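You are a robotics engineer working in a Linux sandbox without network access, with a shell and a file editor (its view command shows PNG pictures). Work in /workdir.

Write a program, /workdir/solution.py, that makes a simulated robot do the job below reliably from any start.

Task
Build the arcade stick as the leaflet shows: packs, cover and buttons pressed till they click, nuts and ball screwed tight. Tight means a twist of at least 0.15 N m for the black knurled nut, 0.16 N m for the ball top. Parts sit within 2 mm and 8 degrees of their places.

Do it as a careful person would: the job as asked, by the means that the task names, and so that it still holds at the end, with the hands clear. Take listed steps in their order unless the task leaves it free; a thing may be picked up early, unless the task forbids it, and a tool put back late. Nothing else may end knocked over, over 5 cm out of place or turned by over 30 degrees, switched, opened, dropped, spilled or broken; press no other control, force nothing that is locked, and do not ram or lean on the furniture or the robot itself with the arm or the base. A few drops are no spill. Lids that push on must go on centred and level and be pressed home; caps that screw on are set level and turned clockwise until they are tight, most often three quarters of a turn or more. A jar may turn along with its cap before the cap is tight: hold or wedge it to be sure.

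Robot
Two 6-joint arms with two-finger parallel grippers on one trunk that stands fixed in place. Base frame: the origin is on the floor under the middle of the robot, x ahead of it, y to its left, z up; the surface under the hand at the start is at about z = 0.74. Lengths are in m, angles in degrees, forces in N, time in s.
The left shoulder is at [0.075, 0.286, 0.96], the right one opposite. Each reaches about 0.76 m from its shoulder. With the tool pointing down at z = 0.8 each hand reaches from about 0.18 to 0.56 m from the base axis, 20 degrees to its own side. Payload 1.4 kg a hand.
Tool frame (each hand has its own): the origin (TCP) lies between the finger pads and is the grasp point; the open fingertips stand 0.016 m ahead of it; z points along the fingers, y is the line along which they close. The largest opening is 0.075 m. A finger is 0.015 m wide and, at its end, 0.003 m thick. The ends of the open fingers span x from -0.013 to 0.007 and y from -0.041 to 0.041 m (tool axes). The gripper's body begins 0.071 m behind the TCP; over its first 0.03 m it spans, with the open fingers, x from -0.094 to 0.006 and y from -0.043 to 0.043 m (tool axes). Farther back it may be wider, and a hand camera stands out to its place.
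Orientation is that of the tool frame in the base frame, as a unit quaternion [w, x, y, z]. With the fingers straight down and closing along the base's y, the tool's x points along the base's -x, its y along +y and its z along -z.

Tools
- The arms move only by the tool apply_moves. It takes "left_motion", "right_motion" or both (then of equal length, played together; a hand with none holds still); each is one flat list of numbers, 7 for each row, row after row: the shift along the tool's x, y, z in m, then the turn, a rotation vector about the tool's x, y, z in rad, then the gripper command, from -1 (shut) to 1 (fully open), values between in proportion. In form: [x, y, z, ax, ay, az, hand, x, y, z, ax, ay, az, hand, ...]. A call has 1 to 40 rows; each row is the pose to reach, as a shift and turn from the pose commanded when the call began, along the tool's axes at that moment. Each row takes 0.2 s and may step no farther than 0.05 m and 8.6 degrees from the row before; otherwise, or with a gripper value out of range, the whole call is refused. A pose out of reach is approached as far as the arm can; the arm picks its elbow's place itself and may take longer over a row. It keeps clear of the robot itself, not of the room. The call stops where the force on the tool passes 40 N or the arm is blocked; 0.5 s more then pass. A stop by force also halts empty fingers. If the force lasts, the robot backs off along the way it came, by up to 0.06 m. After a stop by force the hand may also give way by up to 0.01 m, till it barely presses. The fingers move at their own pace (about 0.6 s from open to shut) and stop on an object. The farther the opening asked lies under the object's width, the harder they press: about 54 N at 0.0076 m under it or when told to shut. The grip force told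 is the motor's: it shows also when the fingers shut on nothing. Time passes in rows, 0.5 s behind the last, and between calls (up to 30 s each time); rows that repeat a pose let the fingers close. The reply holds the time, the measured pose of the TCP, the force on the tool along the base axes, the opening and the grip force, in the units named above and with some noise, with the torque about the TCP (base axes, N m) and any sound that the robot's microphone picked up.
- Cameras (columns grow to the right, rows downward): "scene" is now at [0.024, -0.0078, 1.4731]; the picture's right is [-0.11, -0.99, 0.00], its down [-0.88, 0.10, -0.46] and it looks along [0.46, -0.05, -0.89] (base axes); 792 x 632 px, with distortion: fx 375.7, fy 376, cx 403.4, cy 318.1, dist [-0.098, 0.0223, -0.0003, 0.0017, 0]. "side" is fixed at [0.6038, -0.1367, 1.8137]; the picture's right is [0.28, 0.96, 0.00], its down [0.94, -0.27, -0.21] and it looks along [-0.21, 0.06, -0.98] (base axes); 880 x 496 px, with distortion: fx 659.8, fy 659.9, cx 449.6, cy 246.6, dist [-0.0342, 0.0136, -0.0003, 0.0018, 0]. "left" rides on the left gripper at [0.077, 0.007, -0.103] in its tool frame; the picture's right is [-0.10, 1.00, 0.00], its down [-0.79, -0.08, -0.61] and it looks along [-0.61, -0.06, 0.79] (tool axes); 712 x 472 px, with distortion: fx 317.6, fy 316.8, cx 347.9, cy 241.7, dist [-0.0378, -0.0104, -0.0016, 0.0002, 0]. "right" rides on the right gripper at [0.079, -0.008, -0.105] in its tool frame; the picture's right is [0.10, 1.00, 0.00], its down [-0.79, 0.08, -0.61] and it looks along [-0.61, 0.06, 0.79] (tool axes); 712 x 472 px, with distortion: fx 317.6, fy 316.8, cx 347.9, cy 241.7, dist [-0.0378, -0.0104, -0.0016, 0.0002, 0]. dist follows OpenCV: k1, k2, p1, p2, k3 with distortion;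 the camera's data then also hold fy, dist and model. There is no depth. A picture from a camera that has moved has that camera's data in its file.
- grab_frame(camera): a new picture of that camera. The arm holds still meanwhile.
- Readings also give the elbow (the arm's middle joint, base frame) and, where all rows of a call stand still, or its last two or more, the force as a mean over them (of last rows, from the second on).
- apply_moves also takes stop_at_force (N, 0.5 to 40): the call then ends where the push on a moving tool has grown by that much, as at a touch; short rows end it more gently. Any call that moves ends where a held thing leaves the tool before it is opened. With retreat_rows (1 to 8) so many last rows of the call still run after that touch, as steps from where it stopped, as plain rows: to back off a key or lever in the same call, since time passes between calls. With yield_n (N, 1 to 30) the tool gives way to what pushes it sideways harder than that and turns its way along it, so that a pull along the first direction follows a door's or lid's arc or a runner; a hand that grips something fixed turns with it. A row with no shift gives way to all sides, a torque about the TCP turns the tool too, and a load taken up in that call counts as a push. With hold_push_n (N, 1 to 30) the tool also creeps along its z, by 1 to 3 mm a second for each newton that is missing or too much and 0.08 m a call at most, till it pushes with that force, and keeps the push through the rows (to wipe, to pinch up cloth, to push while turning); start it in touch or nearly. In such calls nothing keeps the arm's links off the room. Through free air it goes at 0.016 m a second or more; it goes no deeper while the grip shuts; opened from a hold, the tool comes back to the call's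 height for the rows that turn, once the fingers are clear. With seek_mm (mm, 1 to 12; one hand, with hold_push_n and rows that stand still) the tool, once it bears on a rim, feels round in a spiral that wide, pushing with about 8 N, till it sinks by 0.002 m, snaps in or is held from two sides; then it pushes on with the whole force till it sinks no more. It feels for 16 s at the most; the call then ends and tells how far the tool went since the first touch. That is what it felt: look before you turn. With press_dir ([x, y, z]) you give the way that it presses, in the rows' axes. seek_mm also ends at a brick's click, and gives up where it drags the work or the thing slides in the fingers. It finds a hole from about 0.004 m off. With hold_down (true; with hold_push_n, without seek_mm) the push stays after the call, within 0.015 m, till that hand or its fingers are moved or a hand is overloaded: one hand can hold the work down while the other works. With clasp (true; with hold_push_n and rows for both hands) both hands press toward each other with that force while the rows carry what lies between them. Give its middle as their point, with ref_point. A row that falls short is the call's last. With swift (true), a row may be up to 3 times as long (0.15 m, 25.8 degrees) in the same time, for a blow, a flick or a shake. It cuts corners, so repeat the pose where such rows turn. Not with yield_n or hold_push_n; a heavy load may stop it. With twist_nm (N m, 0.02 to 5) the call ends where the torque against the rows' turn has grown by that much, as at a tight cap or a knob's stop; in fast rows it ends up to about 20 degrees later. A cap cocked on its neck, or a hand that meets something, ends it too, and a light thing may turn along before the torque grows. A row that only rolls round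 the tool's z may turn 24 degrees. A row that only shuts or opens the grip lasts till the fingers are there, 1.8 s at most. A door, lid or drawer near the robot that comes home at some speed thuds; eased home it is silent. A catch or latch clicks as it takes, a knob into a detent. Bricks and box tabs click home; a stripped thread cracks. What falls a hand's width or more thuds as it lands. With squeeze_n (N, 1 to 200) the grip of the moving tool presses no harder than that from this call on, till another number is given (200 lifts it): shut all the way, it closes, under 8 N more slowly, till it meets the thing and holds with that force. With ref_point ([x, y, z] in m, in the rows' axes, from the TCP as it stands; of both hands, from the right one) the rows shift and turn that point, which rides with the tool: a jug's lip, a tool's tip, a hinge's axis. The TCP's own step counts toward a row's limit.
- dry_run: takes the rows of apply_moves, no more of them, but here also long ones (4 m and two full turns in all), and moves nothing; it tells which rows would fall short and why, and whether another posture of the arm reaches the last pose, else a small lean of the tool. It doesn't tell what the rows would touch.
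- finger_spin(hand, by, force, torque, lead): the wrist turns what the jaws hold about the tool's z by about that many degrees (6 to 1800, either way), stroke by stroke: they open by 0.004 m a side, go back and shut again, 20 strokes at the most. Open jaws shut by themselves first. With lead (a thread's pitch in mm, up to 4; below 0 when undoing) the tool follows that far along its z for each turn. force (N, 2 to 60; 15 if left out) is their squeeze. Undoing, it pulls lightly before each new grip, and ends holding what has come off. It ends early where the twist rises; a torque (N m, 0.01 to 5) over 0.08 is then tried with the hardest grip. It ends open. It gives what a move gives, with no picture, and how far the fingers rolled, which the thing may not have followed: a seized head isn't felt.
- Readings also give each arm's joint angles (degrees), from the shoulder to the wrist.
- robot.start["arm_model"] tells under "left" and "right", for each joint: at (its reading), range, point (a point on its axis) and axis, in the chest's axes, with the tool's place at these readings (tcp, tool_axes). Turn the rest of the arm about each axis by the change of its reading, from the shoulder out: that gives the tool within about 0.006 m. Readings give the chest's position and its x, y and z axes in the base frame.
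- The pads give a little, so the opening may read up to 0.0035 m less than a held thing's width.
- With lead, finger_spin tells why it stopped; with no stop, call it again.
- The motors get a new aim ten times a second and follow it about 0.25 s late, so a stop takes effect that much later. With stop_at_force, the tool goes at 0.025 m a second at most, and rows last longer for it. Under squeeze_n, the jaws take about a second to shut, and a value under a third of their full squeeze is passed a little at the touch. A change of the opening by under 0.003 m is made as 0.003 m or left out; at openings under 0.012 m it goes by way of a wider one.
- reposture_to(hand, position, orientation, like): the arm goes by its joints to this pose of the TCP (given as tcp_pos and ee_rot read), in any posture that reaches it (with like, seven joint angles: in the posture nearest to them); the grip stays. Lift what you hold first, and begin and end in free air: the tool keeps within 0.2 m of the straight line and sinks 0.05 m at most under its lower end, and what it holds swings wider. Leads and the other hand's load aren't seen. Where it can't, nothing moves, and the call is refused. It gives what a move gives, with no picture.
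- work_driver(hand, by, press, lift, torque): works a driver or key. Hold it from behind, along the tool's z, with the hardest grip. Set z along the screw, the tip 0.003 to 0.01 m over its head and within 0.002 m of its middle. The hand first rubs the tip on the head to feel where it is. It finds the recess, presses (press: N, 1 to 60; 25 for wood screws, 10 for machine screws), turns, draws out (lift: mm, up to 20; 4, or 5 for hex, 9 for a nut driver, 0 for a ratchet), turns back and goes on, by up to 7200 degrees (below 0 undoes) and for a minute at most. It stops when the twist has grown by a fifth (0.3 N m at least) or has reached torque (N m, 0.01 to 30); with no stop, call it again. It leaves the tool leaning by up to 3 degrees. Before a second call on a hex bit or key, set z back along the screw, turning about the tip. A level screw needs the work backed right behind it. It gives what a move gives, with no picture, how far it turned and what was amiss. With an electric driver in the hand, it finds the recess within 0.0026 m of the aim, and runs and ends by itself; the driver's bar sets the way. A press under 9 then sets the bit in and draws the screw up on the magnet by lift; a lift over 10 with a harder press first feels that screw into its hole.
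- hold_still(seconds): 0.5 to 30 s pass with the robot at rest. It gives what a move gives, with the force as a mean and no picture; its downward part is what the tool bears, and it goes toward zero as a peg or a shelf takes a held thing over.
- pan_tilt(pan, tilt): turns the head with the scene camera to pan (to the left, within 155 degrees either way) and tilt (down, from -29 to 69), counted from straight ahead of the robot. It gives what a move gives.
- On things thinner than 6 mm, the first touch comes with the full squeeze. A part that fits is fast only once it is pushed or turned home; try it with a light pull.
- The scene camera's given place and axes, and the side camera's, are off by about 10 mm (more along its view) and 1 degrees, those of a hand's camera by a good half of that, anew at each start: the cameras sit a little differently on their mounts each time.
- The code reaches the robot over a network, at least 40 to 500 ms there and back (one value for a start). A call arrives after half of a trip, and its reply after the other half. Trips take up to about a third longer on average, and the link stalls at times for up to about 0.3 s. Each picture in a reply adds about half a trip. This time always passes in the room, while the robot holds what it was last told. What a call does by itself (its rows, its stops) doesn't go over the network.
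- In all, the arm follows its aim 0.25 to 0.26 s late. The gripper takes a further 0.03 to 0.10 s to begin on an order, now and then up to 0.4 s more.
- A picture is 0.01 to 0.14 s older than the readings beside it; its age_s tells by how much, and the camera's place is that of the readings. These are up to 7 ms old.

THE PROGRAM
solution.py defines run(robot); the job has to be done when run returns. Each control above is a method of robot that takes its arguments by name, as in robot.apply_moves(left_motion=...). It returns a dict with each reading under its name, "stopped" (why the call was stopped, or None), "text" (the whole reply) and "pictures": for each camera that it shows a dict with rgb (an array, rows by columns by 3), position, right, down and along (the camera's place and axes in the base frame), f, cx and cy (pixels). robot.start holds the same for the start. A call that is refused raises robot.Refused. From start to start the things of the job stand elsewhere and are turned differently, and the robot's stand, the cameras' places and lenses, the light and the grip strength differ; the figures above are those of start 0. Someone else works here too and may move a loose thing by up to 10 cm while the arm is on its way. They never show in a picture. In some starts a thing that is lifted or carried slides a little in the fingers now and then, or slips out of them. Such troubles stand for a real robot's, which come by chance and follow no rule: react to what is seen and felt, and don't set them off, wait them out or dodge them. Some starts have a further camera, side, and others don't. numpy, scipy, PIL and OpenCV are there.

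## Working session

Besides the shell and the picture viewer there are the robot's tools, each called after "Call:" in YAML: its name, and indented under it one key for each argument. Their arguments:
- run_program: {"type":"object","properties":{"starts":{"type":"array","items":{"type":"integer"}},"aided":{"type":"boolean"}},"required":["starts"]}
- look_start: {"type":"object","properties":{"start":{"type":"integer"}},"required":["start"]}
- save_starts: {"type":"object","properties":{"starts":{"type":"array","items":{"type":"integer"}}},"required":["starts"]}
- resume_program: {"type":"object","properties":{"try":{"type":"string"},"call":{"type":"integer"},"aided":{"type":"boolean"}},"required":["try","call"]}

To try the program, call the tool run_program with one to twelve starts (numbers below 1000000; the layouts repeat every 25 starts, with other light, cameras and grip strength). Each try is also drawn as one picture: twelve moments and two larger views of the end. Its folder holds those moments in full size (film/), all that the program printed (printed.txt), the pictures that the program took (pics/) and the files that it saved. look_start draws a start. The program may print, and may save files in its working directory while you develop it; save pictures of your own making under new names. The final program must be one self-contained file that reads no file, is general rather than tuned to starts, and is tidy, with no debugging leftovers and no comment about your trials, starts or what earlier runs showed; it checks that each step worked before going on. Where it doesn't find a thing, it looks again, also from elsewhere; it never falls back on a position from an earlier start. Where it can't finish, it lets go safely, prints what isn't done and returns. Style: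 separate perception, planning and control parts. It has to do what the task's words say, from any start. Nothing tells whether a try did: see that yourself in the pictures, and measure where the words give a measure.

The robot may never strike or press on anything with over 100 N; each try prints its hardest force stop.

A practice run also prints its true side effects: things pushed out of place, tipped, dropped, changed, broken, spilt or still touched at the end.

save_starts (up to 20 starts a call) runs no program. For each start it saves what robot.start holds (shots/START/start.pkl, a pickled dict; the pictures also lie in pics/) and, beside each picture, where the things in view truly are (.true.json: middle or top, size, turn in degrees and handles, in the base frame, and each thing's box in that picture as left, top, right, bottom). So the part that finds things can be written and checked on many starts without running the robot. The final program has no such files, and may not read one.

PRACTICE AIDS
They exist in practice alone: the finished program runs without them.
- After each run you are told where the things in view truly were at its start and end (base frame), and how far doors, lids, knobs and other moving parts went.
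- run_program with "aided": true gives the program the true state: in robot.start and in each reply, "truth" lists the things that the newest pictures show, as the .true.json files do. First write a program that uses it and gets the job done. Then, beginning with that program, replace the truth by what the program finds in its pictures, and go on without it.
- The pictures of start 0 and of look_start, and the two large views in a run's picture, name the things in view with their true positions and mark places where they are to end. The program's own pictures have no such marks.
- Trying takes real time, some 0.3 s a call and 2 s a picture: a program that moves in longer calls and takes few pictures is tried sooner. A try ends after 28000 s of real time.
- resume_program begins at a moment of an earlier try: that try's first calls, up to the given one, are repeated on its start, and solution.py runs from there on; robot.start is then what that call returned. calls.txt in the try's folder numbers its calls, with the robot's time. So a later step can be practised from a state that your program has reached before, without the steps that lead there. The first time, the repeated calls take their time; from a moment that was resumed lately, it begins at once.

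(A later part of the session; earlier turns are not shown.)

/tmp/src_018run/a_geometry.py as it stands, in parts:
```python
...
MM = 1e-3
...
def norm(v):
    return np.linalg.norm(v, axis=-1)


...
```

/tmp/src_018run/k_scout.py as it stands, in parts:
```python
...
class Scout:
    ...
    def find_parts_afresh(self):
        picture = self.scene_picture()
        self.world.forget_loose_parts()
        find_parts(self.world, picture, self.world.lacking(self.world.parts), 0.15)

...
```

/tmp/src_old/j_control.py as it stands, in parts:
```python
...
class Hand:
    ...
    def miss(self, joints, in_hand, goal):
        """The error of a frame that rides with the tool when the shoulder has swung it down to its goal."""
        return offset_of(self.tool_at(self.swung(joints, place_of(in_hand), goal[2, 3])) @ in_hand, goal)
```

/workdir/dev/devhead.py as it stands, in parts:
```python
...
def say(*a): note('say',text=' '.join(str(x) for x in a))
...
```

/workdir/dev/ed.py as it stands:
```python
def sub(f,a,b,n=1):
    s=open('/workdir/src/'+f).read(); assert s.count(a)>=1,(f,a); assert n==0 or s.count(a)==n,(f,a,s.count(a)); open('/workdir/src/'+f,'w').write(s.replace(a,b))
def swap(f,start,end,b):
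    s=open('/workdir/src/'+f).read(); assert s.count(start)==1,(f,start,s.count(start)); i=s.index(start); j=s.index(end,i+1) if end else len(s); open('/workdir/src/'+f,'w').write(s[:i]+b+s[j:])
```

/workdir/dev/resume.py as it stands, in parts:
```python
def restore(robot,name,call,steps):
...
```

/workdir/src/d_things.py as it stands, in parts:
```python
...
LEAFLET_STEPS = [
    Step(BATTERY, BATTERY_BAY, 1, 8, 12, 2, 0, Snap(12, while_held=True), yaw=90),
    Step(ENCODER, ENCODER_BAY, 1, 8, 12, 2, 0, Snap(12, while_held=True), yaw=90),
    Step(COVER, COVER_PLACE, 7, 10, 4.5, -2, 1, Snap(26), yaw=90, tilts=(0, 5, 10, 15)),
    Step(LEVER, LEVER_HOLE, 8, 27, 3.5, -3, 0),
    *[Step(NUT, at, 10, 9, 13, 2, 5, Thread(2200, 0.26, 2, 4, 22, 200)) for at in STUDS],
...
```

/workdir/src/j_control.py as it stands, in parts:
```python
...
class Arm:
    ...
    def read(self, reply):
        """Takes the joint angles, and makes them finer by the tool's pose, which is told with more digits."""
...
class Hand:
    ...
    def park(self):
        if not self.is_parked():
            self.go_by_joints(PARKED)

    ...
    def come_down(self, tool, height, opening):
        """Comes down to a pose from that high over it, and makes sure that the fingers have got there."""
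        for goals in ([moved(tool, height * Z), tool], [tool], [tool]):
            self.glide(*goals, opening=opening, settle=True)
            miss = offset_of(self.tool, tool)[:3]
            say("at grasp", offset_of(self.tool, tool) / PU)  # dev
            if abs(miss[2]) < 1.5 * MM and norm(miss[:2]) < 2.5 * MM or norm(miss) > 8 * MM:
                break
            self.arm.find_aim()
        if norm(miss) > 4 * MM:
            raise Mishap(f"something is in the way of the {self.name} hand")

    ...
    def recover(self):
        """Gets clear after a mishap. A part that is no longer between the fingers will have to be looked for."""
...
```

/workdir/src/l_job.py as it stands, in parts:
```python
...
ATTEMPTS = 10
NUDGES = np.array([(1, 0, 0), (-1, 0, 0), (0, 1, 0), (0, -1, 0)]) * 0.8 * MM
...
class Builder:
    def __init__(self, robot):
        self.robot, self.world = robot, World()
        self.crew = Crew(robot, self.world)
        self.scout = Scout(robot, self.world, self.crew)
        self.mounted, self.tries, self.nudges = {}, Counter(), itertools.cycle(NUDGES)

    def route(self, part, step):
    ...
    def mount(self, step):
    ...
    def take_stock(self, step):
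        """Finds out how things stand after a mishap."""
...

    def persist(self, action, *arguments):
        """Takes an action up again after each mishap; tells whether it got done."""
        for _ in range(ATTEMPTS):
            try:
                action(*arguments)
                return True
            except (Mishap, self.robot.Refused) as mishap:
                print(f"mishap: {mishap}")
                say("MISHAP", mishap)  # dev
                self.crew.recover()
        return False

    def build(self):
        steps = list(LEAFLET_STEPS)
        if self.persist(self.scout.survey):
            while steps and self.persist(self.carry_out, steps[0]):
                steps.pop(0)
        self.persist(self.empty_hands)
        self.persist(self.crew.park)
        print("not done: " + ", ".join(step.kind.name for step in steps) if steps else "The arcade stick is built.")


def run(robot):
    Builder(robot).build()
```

```bash
cd /workdir; cat > /tmp/t4.py <<'EOF'
import glob,re,numpy as np
n=0; firsts=[]
for d in sorted(glob.glob('runs/018_*')):
    S=open(d+'/say.txt').read().splitlines(); grp=[]
    for s in S+['']:
        if ' at grasp ' in s: grp.append(np.array(s.split('[')[1].strip('] ').split()[:3],float))
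        elif grp:
            n+=1; firsts.append(grp[0])
            if len(grp)>1: print(d[-3:],' | '.join(' '.join('%5.1f'%v for v in g) for g in grp), s.split(' ',2)[-1][:40])
            grp=[]
print(n,np.median(firsts,0),np.percentile(np.abs(firsts),90,axis=0))
EOF
python3 /tmp/t4.py; cat dev/resume.py; cat dev/logonly.py
```

```text
362   0.9   0.8   1.6 |   1.2   0.6   1.4 gripped 0.0468 53.3 0.048
362   1.1   2.2   1.7 |   0.4  -0.2  -0.1 gripped 0.0209 53.2 0.022
362   2.4  -1.7   4.0 |  -0.6  -0.3  -2.0 |  -2.5   0.5  -1.0 stroke 170.0 True lag [-0.16  0.6  -0.49
362   0.1   0.8   1.7 |   1.6   0.1   1.7 |   2.2   0.7   1.6 gripped 0.0122 52.7 0.014
362   0.9   1.5   1.5 |   0.4   0.5   0.1 gripped 0.0315 52.4 0.033
362   0.1   0.3  -2.6 |   2.1   0.6   0.3 gripped 0.0315 53.1 0.033
362   2.4  -2.0   0.3 |   1.7  -1.0  -0.1 gripped 0.0314 53.5 0.033
362   0.3  -1.0   3.0 |  -1.0   0.2   2.5 |   0.2  -0.4   2.9 gripped 0.0316 53.1 0.033
363  -0.0  -0.2  -1.6 |   1.3  -0.1  -0.2 gripped 0.0081 58.8 0.009000000000000001
363   0.5  -0.5   1.9 |   0.3  -0.6   1.7 |  -0.1  -0.7   1.1 stroke 165.0 True lag [ 0.09 -0.78  0.41
363   0.4  -2.6   0.4 |   1.5  -0.1   1.5 gripped 0.0126 59.0 0.014
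363   1.5   0.1   1.7 |   0.7  -0.0  -0.1 gripped 0.0314 58.8 0.033
364   1.8   0.6   1.5 |  -1.8  -1.3  -1.8 |  -2.7  -1.4  -1.7 gripped 0.0269 51.1 0.028
364   1.3  -1.4   3.4 |  -2.2  -0.7  -1.9 |  -0.8   0.0  -0.4 gripped 0.0082 50.7 0.009000000000000001
364   2.3   2.1   1.0 |   1.5   0.6  -0.3 gripped 0.0206 51.3 0.022
364   2.9   0.5  -2.4 |  -0.8   1.1  -2.2 |  -0.3   0.7   0.7 stroke 50.0 True lag [ 0.03  1.59 -1.17 
364   3.1  -0.4   1.6 |  -0.9   0.8   0.3 gripped 0.0204 51.7 0.022
364   1.1  -0.2   2.4 |   1.3   1.1   2.0 |   2.8   0.7   2.2 stroke 170.0 True lag [ 0.07  0.71 -1.38
364   1.1   0.5   1.8 |   0.7  -0.0   0.1 gripped 0.0127 50.9 0.014
364   3.0   0.4   7.0 |  -0.2   1.0   4.8 |   0.8   0.5   3.1 MISHAP the fingers missed what they were
364   0.8   0.8   2.3 |   0.3   0.2  -1.9 |   1.7   1.4   2.2 gripped 0.0331 51.2 0.035
364  -0.1  -1.8  -2.9 |  -0.2  -1.2  -5.1 |   1.9   0.1   2.3 stroke 130.0 True lag [ 0.3   0.47 -1.53
364  -0.5  -1.4   1.9 |   1.0  -0.3   2.8 |   0.1   1.3  -1.7 gripped 0.0257 51.2 0.027
364   0.7  -0.2   1.6 |   1.0   1.6   2.2 |  -1.7  -0.4  -1.5 gripped 0.0257 50.6 0.027
364   1.8   0.1   2.1 |  -1.9  -0.3   0.1 gripped 0.0317 50.8 0.033
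364   1.0   0.0   2.0 |   1.0  -0.7   0.5 gripped 0.0317 51.5 0.033
364  -1.4  -0.8  -3.7 |   2.0  -0.1   3.9 |  -1.0   0.4   0.6 gripped 0.0314 50.9 0.033
364  -1.0  -0.9  -1.8 |   1.8  -1.8   2.2 |  -0.8   1.1  -2.3 gripped 0.0312 50.7 0.033
365   2.3  -0.7   1.9 |   0.8  -0.3  -0.4 gripped 0.027 57.3 0.028
365   1.5   1.7   2.3 |   0.1   0.3   0.5 gripped 0.0406 58.5 0.042
365   1.5   0.5   2.0 |   1.5  -0.5   0.2 gripped 0.0081 57.8 0.009000000000000001
365   2.1  -1.4  -0.7 |   1.0  -0.1   0.6 gripped 0.0205 58.4 0.022
365   1.4   0.2   2.1 |   0.4   0.5  -1.3 gripped 0.0325 57.9 0.035
365  -0.5  -1.4   1.9 |   1.5  -1.0   1.3 stroke 165.0 True lag [ 0.15 -1.19  0.47
366  -1.0   0.7  -1.8 |   1.1   0.8   0.0 gripped 0.0408 54.8 0.042
366  -1.4   0.8  -1.6 |  -0.7   0.7  -0.2 stroke 165.0 True lag [ 0.1  -1.03  0.94
366   1.3   0.4   3.8 |   2.6   0.1   1.7 |  -1.8  -0.5  -2.6 gripped 0.0315 55.1 0.033
367   1.8   0.5   2.6 |  -0.7   0.4   0.5 gripped 0.0408 58.5 0.042
367  -1.8  -1.1  -1.6 |   0.1  -0.2  -0.5 gripped 0.0408 57.6 0.042
367  -1.4   0.3  -1.9 |  -0.3  -0.0  -0.5 gripped 0.0255 58.1 0.027
367  -1.0  -0.1  -1.7 |   0.1   0.1  -0.2 gripped 0.0315 57.6 0.033
367   0.4  -1.0   1.6 |  -1.6   0.2  -1.5 |  -0.1  -0.6  -1.6 gripped 0.0312 58.3 0.033
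367   0.6  -1.1   2.0 |  -0.2  -0.9   1.5 gripped 0.0312 58.3 0.033
368   2.4   0.1   1.8 |  -1.4   0.5  -3.3 |   0.8   0.5  -0.4 gripped 0.0314 50.8 0.033
368   1.0   0.7   6.4 |   1.7   0.8   7.1 |   1.5   0.4   6.5 MISHAP something is in the way of the ri
369   1.8  -0.4   1.7 |  -0.3  -0.2   0.9 gripped 0.0407 56.6 0.042
369   1.4  -1.6   1.7 |   1.9   0.5   0.3 gripped 0.0208 57.0 0.022
369  -0.7  -2.0   1.9 |  -0.8   0.9  -1.9 |   0.9   0.6   0.3 gripped 0.012 57.2 0.014
369   2.8   0.4   0.1 |   4.0   0.2   2.6 |   1.7   0.9   1.9 gripped 0.0256 57.3 0.027
369  -1.7  -0.7  -3.3 |   1.9  -0.4   1.0 gripped 0.0315 56.7 0.033
369   0.6  -1.8   7.6 |   1.0  -0.6   8.2 MISHAP something is in the way of the ri
369   2.3  -1.0   4.1 |   1.4  -1.0  -0.1 gripped 0.0315 57.2 0.033
370   0.8   1.2   1.6 |   0.5  -0.5   0.7 gripped 0.0268 57.7 0.028
370   1.9   0.4   2.3 |  -1.5  -0.4   0.1 stroke 170.0 True lag [ 0.22 -0.69  0.76
370  -0.8  -1.4  -6.0 |   0.8  -0.1   0.4 gripped 0.0256 58.1 0.027
370   1.1   0.2   3.0 |   0.7   0.4   1.4 gripped 0.0316 58.2 0.033
371  -1.7   0.7  -3.3 |  -0.5  -0.5  -1.6 |  -0.7   0.3  -0.5 gripped 0.0267 49.5 0.028
371  -0.0  -0.2   2.0 |   0.9   0.4   0.6 gripped 0.0081 49.8 0.009000000000000001
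371   0.7   0.7   1.6 |   1.3  -0.6   1.3 stroke 165.0 True lag [-0.33  0.59 -0.85
371   1.6  -0.3  -1.6 |   0.6   1.1   1.2 gripped 0.0329 49.7 0.035
371   1.9   0.5   3.2 |  -0.3  -1.3  -0.9 stroke 170.0 True lag [ 0.26 -0.86  0.31
371   1.5  -0.2   2.1 |   0.7   1.4   1.7 |   3.2  -0.4   5.5 MISHAP something is in the way of the ri
371   0.7  -1.3   1.6 |   1.6  -0.4   2.4 |   1.2   0.4   1.5 gripped 0.0316 49.4 0.033
371   2.2  -0.6   7.1 |   3.0  -0.4   6.5 |   2.4   0.9   6.7 MISHAP something is in the way of the le
371   0.5  -0.6   5.9 |   1.4  -0.2   6.0 |   2.1   0.3   6.4 MISHAP something is in the way of the le
371   3.3  -0.2   7.0 |   3.3  -0.2   6.6 |   3.1   0.3   6.8 MISHAP something is in the way of the le
371   1.6  -1.2   3.5 |  -1.0   0.9  -0.6 gripped 0.0316 50.0 0.033
372  -1.5  -0.4  -1.5 |   1.5  -0.2   1.1 gripped 0.0468 51.0 0.048
372  -0.3   2.5  -0.1 |   0.9   2.8  -0.4 |  -0.6   0.1  -0.0 gripped 0.0258 51.4 0.027
372   1.6   0.8   2.3 |   2.0  -0.1  -2.8 |  -1.8   0.2  -1.9 gripped 0.0316 51.4 0.033
372   0.9   0.8   1.7 |   1.1  -0.1  -1.9 |   1.6   2.2   0.9 gripped 0.0316 51.6 0.033
372  -0.7  -0.3  -2.7 |  -0.3   0.3  -0.8 gripped 0.0314 50.9 0.033
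372   2.2  -1.8   0.6 |  -1.6  -0.6   0.3 gripped 0.0314 50.9 0.033
372   0.3  -0.8   1.7 |   1.4   0.7   1.6 |   1.9   0.2   0.5 gripped 0.0314 50.8 0.033
373  -0.6  -0.0  -2.0 |  -1.2  -2.3  -2.6 |  -1.7  -2.2  -4.7 MISHAP something is in the way of the ri
373  -0.2   0.8  -2.5 |   0.3   0.6  -0.6 gripped 0.0256 51.9 0.027
305 [ 0.45 -0.08  0.24] [1.876 1.528 2.32 ]
def restore(robot,name,call,steps):
    L=pickle.load(open('/workdir/runs/%s/log.pkl'%name,'rb')); now=robot.start
    robot.start=pickle.load(open('/workdir/shots/%s/start.pkl'%name.split('start')[1],'rb')); B=Builder(robot); robot.start=now
    B.world.set_bench([l for l in L if l['tag']=='case'][0]['case'])
    for h in B.crew.hands.values():
        h.arm.read(now); h.arm.aim=h.arm.joints; h.arm.opening_aim=h.arm.opening
        for l in L:
            if l['tag']=='look' and l['call']<=call and l['hand']==h.name and l['seen']: h.calibration.add_camera(l['joints'],l['travel'],*l['seen'][:2])
    for st in LEAFLET_STEPS[:steps]:
        p=Part(st.kind,B.world.case@st.seat,'mounted',is_fast=not isinstance(st.fastening,Thread)); B.world.parts.append(p); B.mounted[st]=p
    return B
_seated=Builder.is_seated
def is_seated(s,part,*a):
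    ok=_seated(s,part,*a); say('SEATED' if ok else 'NOT SEATED',part.kind.name); tell(part); return ok
Builder.is_seated=is_seated
ATTEMPTS=5
CAP=1900
```

```bash
cd /workdir; cat > /tmp/e4.py <<'EOF'
exec(open('dev/ed.py').read())
sub('j_control.py',"        if norm(miss) > 4 * MM:\n","        if max(norm(miss[:2]), miss[2], -miss[2] / 2) > 4 * MM:\n")
EOF
python3 /tmp/e4.py; sed -i 's/CAP=1900/CAP=2400/' dev/logonly.py; time bash dev/p2.sh dev/t_plan.py | cut -c1-330; cat dev/build.py; ls dev shots
```

```text
0 15s 
1 4s 
2 8s 
3 7s 
4 9s 
5 4s 
6 9s 
7 4s 
8 5s 
9 29s nut:tight L34>34 L15>33 L27>15 [r165@15]
10 18s nut:tightROUGH4.4 L15>15 L27>15 [r165@15]
11 15s nut:tightROUGH3.6 L17>8 L27>15 [l165@0] bal:tightROUGH1.8 L29>29 L0>0 show z0.90 13 [l165@0]
12 8s 
13 9s 
14 9s 
15 10s 
16 4s 
17 6s 
18 4s 
19 5s 
20 6s 
21 14s 
22 5s 
23 13s nut:tightROUGH3.9 R17>11 L27>15 [l170@15]
24 13s 
import glob,sys
# usage: build.py [final | extra files...]
src=''.join(open(f).read() for f in sorted(glob.glob('/workdir/src/[a-z]_*.py')))
if sys.argv[1:]==['final']:
    src=''.join(l for l in src.splitlines(True) if not l.rstrip().endswith('# dev'))
else:
    src+='\n'+open('/workdir/dev/devhead.py').read()+''.join('\n'+open(f).read() for f in sys.argv[1:])
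open('/workdir/solution.py','w').write(src.rstrip()+'\n'); compile(src,'solution.py','exec'); print(len(src.splitlines()),'lines')
dev:
arm0.py
balls.pkl
base0.py
brief.py
build.py
cal.pkl
cam0.py
caseba.py
core0.py
devhead.py
dry.pkl
e1.py
e2.py
e3.py
e4.py
e5.py
e6.py
e7.py
e8.py
e9.py
ed.py
f.sh
fake.py
fingba.py
g.sh
id0.pkl
id1.pkl
kin0.py
kinfit.py
lib.py
logonly.py
mk_nuts.py
mont.py
nuts.pkl
p2.sh
resume.py
state.py
t_aim.py
t_all.py
t_ball.py
t_ball0.py
t_cal.py
t_case.py
t_col.py
t_dims.py
t_dry.py
t_dry2.py
t_dry3.py
t_dry4.py
t_find.py
t_fits.py
t_fric.py
t_ghost.py
t_held.py
t_held2.py
t_hyp.py
t_hyp2.py
t_id.py
t_id2.py
t_look.py
t_mc.py
t_moved.py
t_nutfeat.py
t_nuts.py
t_over.py
t_plan.py
t_plays.py
t_push.py
t_reach.py
t_replay.py
t_scenes.py
t_seat.py
t_show.py
t_slide.py
t_spots.py
t_targets.py
t_v.py
t_why.py
t_why2.py
t_zoom.py
truth.pkl

shots:
0
1
10
11
12
13
14
15
16
17
18
19
2
20
21
22
23
24
3
351
4
5
6
7
8
9
real	2m1.121s
user	3m49.838s
sys	0m2.994s
```

Call:
save_starts:
  starts: [373]

```text
shots/373: start.pkl, pics/000_scene.true.json, pics/000_right.true.json, pics/000_left.true.json, pics/000_side.true.json
```

```bash
cd /workdir; grep -n "=====" runs/018_start373/say.txt | head -12; cat dev/devhead.py; cat dev/e9.py
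```

```text
2:31 51s ===== 0 battery pack cpu 8
17:51 90s ===== 1 encoder cpu 12
32:70 124s ===== 2 bay cover cpu 15
52:96 177s ===== 3 lever unit cpu 19
68:115 219s ===== 4 knurled nut cpu 20
107:190 398s ===== 5 knurled nut cpu 28
111:197 417s ===== 5 knurled nut cpu 32
115:207 444s ===== 5 knurled nut cpu 35
121:220 479s ===== 5 knurled nut cpu 40
125:230 506s ===== 5 knurled nut cpu 42
130:240 533s ===== 6 shaft sleeve cpu 45
152:270 608s ===== 7 dust washer cpu 50
import os,pickle,time,re,traceback,sys
np.set_printoptions(precision=2,suppress=True,linewidth=190)
NOW=[0]; LOG=[]; NCALL=[0]; TRUTH=[None]
def note(tag,**kw):
    if 'picture' in kw:
        p=kw.pop('picture'); kw.update(camera=p.camera,told=p.told,tool=getattr(p,'tool',None)); p.number=NCALL[0]
    LOG.append(dict(tag=tag,call=NCALL[0],cpu=time.process_time(),**kw))
    if tag=='say': 
        with open('say.txt','a') as f: f.write('%d %.0fs %s\n'%(NCALL[0],NOW[0],kw['text']))
def say(*a): note('say',text=' '.join(str(x) for x in a))
def dump(): pickle.dump(LOG,open('log.pkl','wb'))
CAP=1e9
class Capped(BaseException): pass
class Counted:
    def __init__(s,r): s.r=r; s.start=r.start; s.Refused=r.Refused
    def __getattr__(s,n):
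        def f(**kw):
            if NOW[0]>CAP: raise Capped()
            NCALL[0]+=1; r=getattr(s.r,n)(**kw); NOW[0]=r.get('t',NOW[0])
            if 'truth' in r and n=='grab_frame': LOG.append(dict(tag='truth',call=NCALL[0],truth=r['truth'])); TRUTH[0]=r['truth']
            extra=[l for l in r.get('text','').split('\n') if not re.match(r'(t:|stops so far|left_|right_|chest|head |(left|right) joints allow)',l)]
            if n!='grab_frame' and (extra or r.get('stopped')): say('   >>',n,r.get('stopped'),' | '.join(e for e in extra if not r.get('stopped') or r['stopped'] not in e)[:400])
            return r
        return f
PU=np.array([MM]*3+[DEG]*3)
START=int(re.search(r'start(\d+)',os.getcwd()).group(1)) if 'start' in os.getcwd() else 0
NAMES={'lever':LEVER,'sleeve':SLEEVE,'washer':WASHER,'battery':BATTERY,'encoder':ENCODER,'cover':COVER,'nut':NUT,'ball':BALL,**{c+' button':k for c,k in BUTTONS.items()}}
def kind_of(n): return ([k for s,k in NAMES.items() if s in n]+[None])[0]
def tell(part):
    if TRUTH[0]: say('  truth',[(t['centre'],t['yaw'],t['tilt']) for t in TRUTH[0] if kind_of(t['name']) is part.kind and norm(np.array(t['centre'])-place_of(part.frame))<.04])
def watch(hand,part):
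    if TRUTH[0] and part.turned>1700: hand.robot.grab_frame(camera=hand.name); NOPIC.append(NCALL[0]); note('extra'); tell(part)
NOPIC=[]
_carry=Builder.carry_out
def carry_out(s,step):
    say('=====',LEAFLET_STEPS.index(step),step.kind.name,'cpu %.0f'%time.process_time()); dump(); _carry(s,step); say('  done',step.kind.name,'fast',s.mounted[step].is_fast)
Builder.carry_out=carry_out
_persist=Builder.persist
def persist(s,action,*a):
    try: ok=_persist(s,action,*a)
    except Exception: traceback.print_exc(); say('CRASH',traceback.format_exc()); s.crew.recover(); ok=False
    if not ok: say('GAVE UP',action.__name__)
    return ok or bool(a)
Builder.persist=persist
def main(robot): Builder(robot).build()
def run(robot):
    robot=Counted(robot)
    try: main(robot)
    except Capped: say('CAPPED'); print('capped')
    except Exception: traceback.print_exc(); say('CRASH',traceback.format_exc())
    say('END cpu %.0f'%time.process_time()); dump()
def main(robot):
    b=Builder(robot); name='left' if START%2 else 'right'; h=b.use(name); a=h.arm; sg=SIDES[name]; rng=np.random.default_rng(START); n=0
    h.go_by_joints(solve_joints(name,tool_pose([.36,.15*sg,.9],0)))
    while n<330:
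        if START<4: T=tool_pose([rng.uniform(.19,.29),sg*rng.uniform(-.15,.5),rng.uniform(.755,.9)],rng.uniform(0,360),rng.uniform(-40,55))@turn(X,rng.uniform(-25,25))
        else: T=tool_pose([rng.uniform(.2,.75),sg*rng.uniform(-.25,.6),rng.uniform(.755,.9)],rng.uniform(0,360),rng.uniform(-60,70))@turn(X,rng.uniform(-35,35))
        q=solve_joints(name,T)
        if not np.isfinite(q).all() or (q<JOINT_LIMITS[:,0]).any() or (q>JOINT_LIMITS[:,1]).any(): continue
        room=room_for(T[None],hand_spheres(.05),[Obstacle(CHEST,np.eye(4),.025)])[0][0]
        if START<4 and not -.04<room<.0199: continue
        if START>=4 and np.isfinite(strain(q)) and strain(q)<.6: continue
        qs=np.linspace(a.aim,q,5)[1:]; st=untwist(inverse(chain(name,a.aim)[0])@chain(name,qs)[0])
        try: r=robot.r.dry_run(**{name+'_motion':np.c_[st,np.full(4,.33)].ravel().tolist()})
        except Exception as e: r=dict(text=str(e))
        LOG.append(dict(tag='dry',hand=name,q=q,text=r['text'])); n+=1
```

```bash
cd /workdir; cat > dev/r1.py <<'EOF'
def main(robot):
    B=restore(robot,'018_start373',190,5)
    for p in B.mounted.values(): p.is_fast=True
    B.scout.find_parts_afresh()
    def only_mount(step):
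        B.tries[step]+=1
        if B.tries[step]>1: B.take_stock(step)
        B.mount(step)
    B.persist(only_mount,LEAFLET_STEPS[5]); B.crew.park()
EOF
python3 dev/build.py dev/logonly.py dev/resume.py dev/r1.py
```

```text
2683 lines
```

Call:
resume_program:
  try: "018_start373"
  call: 190
  aided: true

```text
start 373: the program ran to its end; ended at 507 s after 46 calls; force stops 0; side effects: none; picture: runs/020_start373/film.png
truly, at the start (base frame, m): lever unit middle [0.445, 0.325, 0.782], turned -90.0 degrees; shaft sleeve middle [0.454, 0.499, 0.746], turned 178.0 degrees; dust washer middle [0.335, 0.365, 0.758], turned -90.0 degrees; battery pack middle [0.485, 0.397, 0.757], turned -38.0 degrees; encoder module middle [0.397, 0.42, 0.757], turned -90.0 degrees; bay cover middle [0.27, 0.39, 0.755], turned -90.0 degrees; black knurled nut middle [0.26, 0.17, 0.755], turned -90.0 degrees; black knurled nut middle [0.217, 0.202, 0.75], turned -48.0 degrees; ball top middle [0.242, 0.276, 0.765], turned -136.0 degrees; small white button middle [0.325, -0.089, 0.762], turned 165.0 degrees; small orange button middle [0.521, -0.231, 0.762], turned 14.0 degrees; small white button middle [0.265, 0.125, 0.762], turned -174.0 degrees; large red button middle [0.357, -0.141, 0.762], turned 17.0 degrees; large yellow button middle [0.328, -0.196, 0.762], turned -110.0 degrees; large green button middle [0.265, 0.066, 0.762], turned -106.0 degrees; large blue button middle [0.26, -0.103, 0.762], turned -5.0 degrees
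truly, at the end (base frame, m): lever unit middle [0.372, 0.203, 0.806], turned 90.0 degrees; shaft sleeve middle [0.454, 0.499, 0.746], turned 178.0 degrees; dust washer middle [0.335, 0.365, 0.758], turned -90.0 degrees; battery pack middle [0.463, 0.213, 0.799], turned -90.0 degrees; encoder module middle [0.463, 0.158, 0.799], turned -90.0 degrees; bay cover middle [0.463, 0.187, 0.805], turned 90.0 degrees; black knurled nut middle [0.415, 0.202, 0.808], turned -108.0 degrees; black knurled nut middle [0.331, 0.202, 0.813], turned 43.0 degrees; ball top middle [0.242, 0.276, 0.765], turned -136.0 degrees; small white button middle [0.325, -0.089, 0.762], turned 165.0 degrees; small orange button middle [0.521, -0.231, 0.762], turned 14.0 degrees; small white button middle [0.265, 0.125, 0.762], turned -174.0 degrees; large red button middle [0.357, -0.141, 0.762], turned 17.0 degrees; large yellow button middle [0.328, -0.196, 0.762], turned -110.0 degrees; large green button middle [0.265, 0.066, 0.762], turned -106.0 degrees; large blue button middle [0.26, -0.103, 0.762], turned -5.0 degrees
```

```bash
cd /workdir; cut -c1-170 runs/020_start373/say.txt; cat runs/020_start373/printed.txt
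```

```text
4 403s case [423.7  113.82 785.02] support 0.75
6 409s identify knurled nut -> knurled nut views 1 rivals 0 score 1.29 tilt 42 slant 17 [ 1.59 -0.7   2.24] [239.   203.56 749.24]
6 409s identify white button -> white button views 1 rivals 0 score 1.47 tilt 0 slant 38 [-2.85 -1.55  0.03] [287.68 127.31 762.53]
10 420s identify knurled nut -> knurled nut views 2 rivals 0 score 0.63 tilt 42 slant 39 [0.33 1.36 0.18] [239.33 204.92 749.42]
11 428s take knurled nut left cost 7.1 lean 13 width 0.022301584482758464 rough True
14 432s identify knurled nut -> knurled nut views 3 rivals 0 score 1.21 tilt 42 slant 18 [-0.55 -1.01  0.3 ] [238.78 203.91 749.73]
15 438s at grasp [-1.68  0.61  1.38  0.01  0.3   0.11]
16 439s gripped 0.0087 52.2 0.022174344140452724
18 440s held knurled nut evidence 0.13 0.30 0.40 support 0.24 41 [-1.27 -0.06 -0.47 -0.02  0.19  0.01]
18 440s set down [450.01 392.07 778.43] cost 8.6 lean 13 tilt 42
25 461s identify knurled nut -> knurled nut views 1 rivals 0 score 0.92 tilt 90 slant 24 [ 0.7   0.21 -2.19] [450.13 390.79 758.96]
25 461s identify shaft sleeve -> shaft sleeve views 1 rivals 0 score 0.72 tilt 89 slant 48 [-0.46 -0.   -0.02] [475.76 502.88 746.83]
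27 466s identify knurled nut -> knurled nut views 2 rivals 0 score 1.01 tilt 89 slant 33 [-0.46 -0.41  0.18] [449.67 390.38 759.14]
27 466s identify dust washer -> dust washer views 1 rivals 0 score 1.02 tilt 1 slant 39 [ 1.41  1.87 -0.19] [355.84 366.98 757.51]
29 469s identify knurled nut -> knurled nut views 3 rivals 0 score 1.11 tilt 89 slant 40 [-0.23  0.31 -0.03] [449.45 390.69 759.12]
29 469s take knurled nut left cost 4.7 lean 44 width 0.022 rough False
32 474s identify knurled nut -> knurled nut views 4 rivals 0 score 1.01 tilt 89 slant 67 [-0.8  -0.13 -0.71] [448.65 390.56 758.41]
33 479s at grasp [-0.55  0.38 -0.35 -0.02  0.06  0.06]
34 480s gripped 0.0204 52.1 0.022
36 482s held knurled nut evidence 0.72 0.73 0.70 support 0.45 52 [-0.05 -0.05  0.08  0.    0.27  0.  ]
36 482s hover cost 2.7 lean 45
39 488s held knurled nut evidence 0.93 1.31 1.26 support 0.66 52 [-0.14  0.05  0.72  0.03 -1.85  0.03]
40 494s lowered to 2.0 [-0.19 -1.45  4.31 -0.7  -0.2  -0.03] [0.1, 0.5, 0.7]
42 500s pull 1.322884594669116 [1.3, -3.1, -4.2]
46 507s END cpu 24
```

```bash
cd /workdir; cat > /tmp/e5.py <<'EOF'
exec(open('dev/ed.py').read())
swap('l_job.py','    def persist(self','def run(robot)','''    def persist(self, action, *arguments):
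        """Takes an action up again after each mishap; tells whether it got done."""
        for _ in range(ATTEMPTS):
            try:
                if self.is_upset:
                    self.is_upset = False
                    self.crew.recover()
                action(*arguments)
                return True
            except (Mishap, self.robot.Refused, ValueError) as mishap:
                print(f"mishap: {mishap}")
                say("MISHAP", mishap, traceback.format_exc() if isinstance(mishap, ValueError) else "")  # dev
                self.is_upset = True
        return False

    def build(self):
        steps = list(LEAFLET_STEPS)
        if self.persist(self.scout.survey):
            while steps and self.persist(self.carry_out, steps[0]):
                steps.pop(0)
        self.persist(self.empty_hands)
        self.persist(self.crew.park)
        print("not done: " + ", ".join(step.kind.name for step in steps) if steps else "The arcade stick is built.")


''')
sub('l_job.py',"        self.mounted, self.tries, self.nudges = {}, Counter(), itertools.cycle(NUDGES)\n","        self.mounted, self.tries, self.nudges, self.is_upset = {}, Counter(), itertools.cycle(NUDGES), False\n")
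EOF
python3 /tmp/e5.py; python3 dev/build.py dev/logonly.py; time python3 dev/fake.py 1 | tail -5; rm -rf /tmp/src_021; cp -r src /tmp/src_021
```

```text
2664 lines
345 606s END cpu 9
The arcade stick is built.
real	0m8.018s
user	0m8.295s
sys	0m0.352s
```

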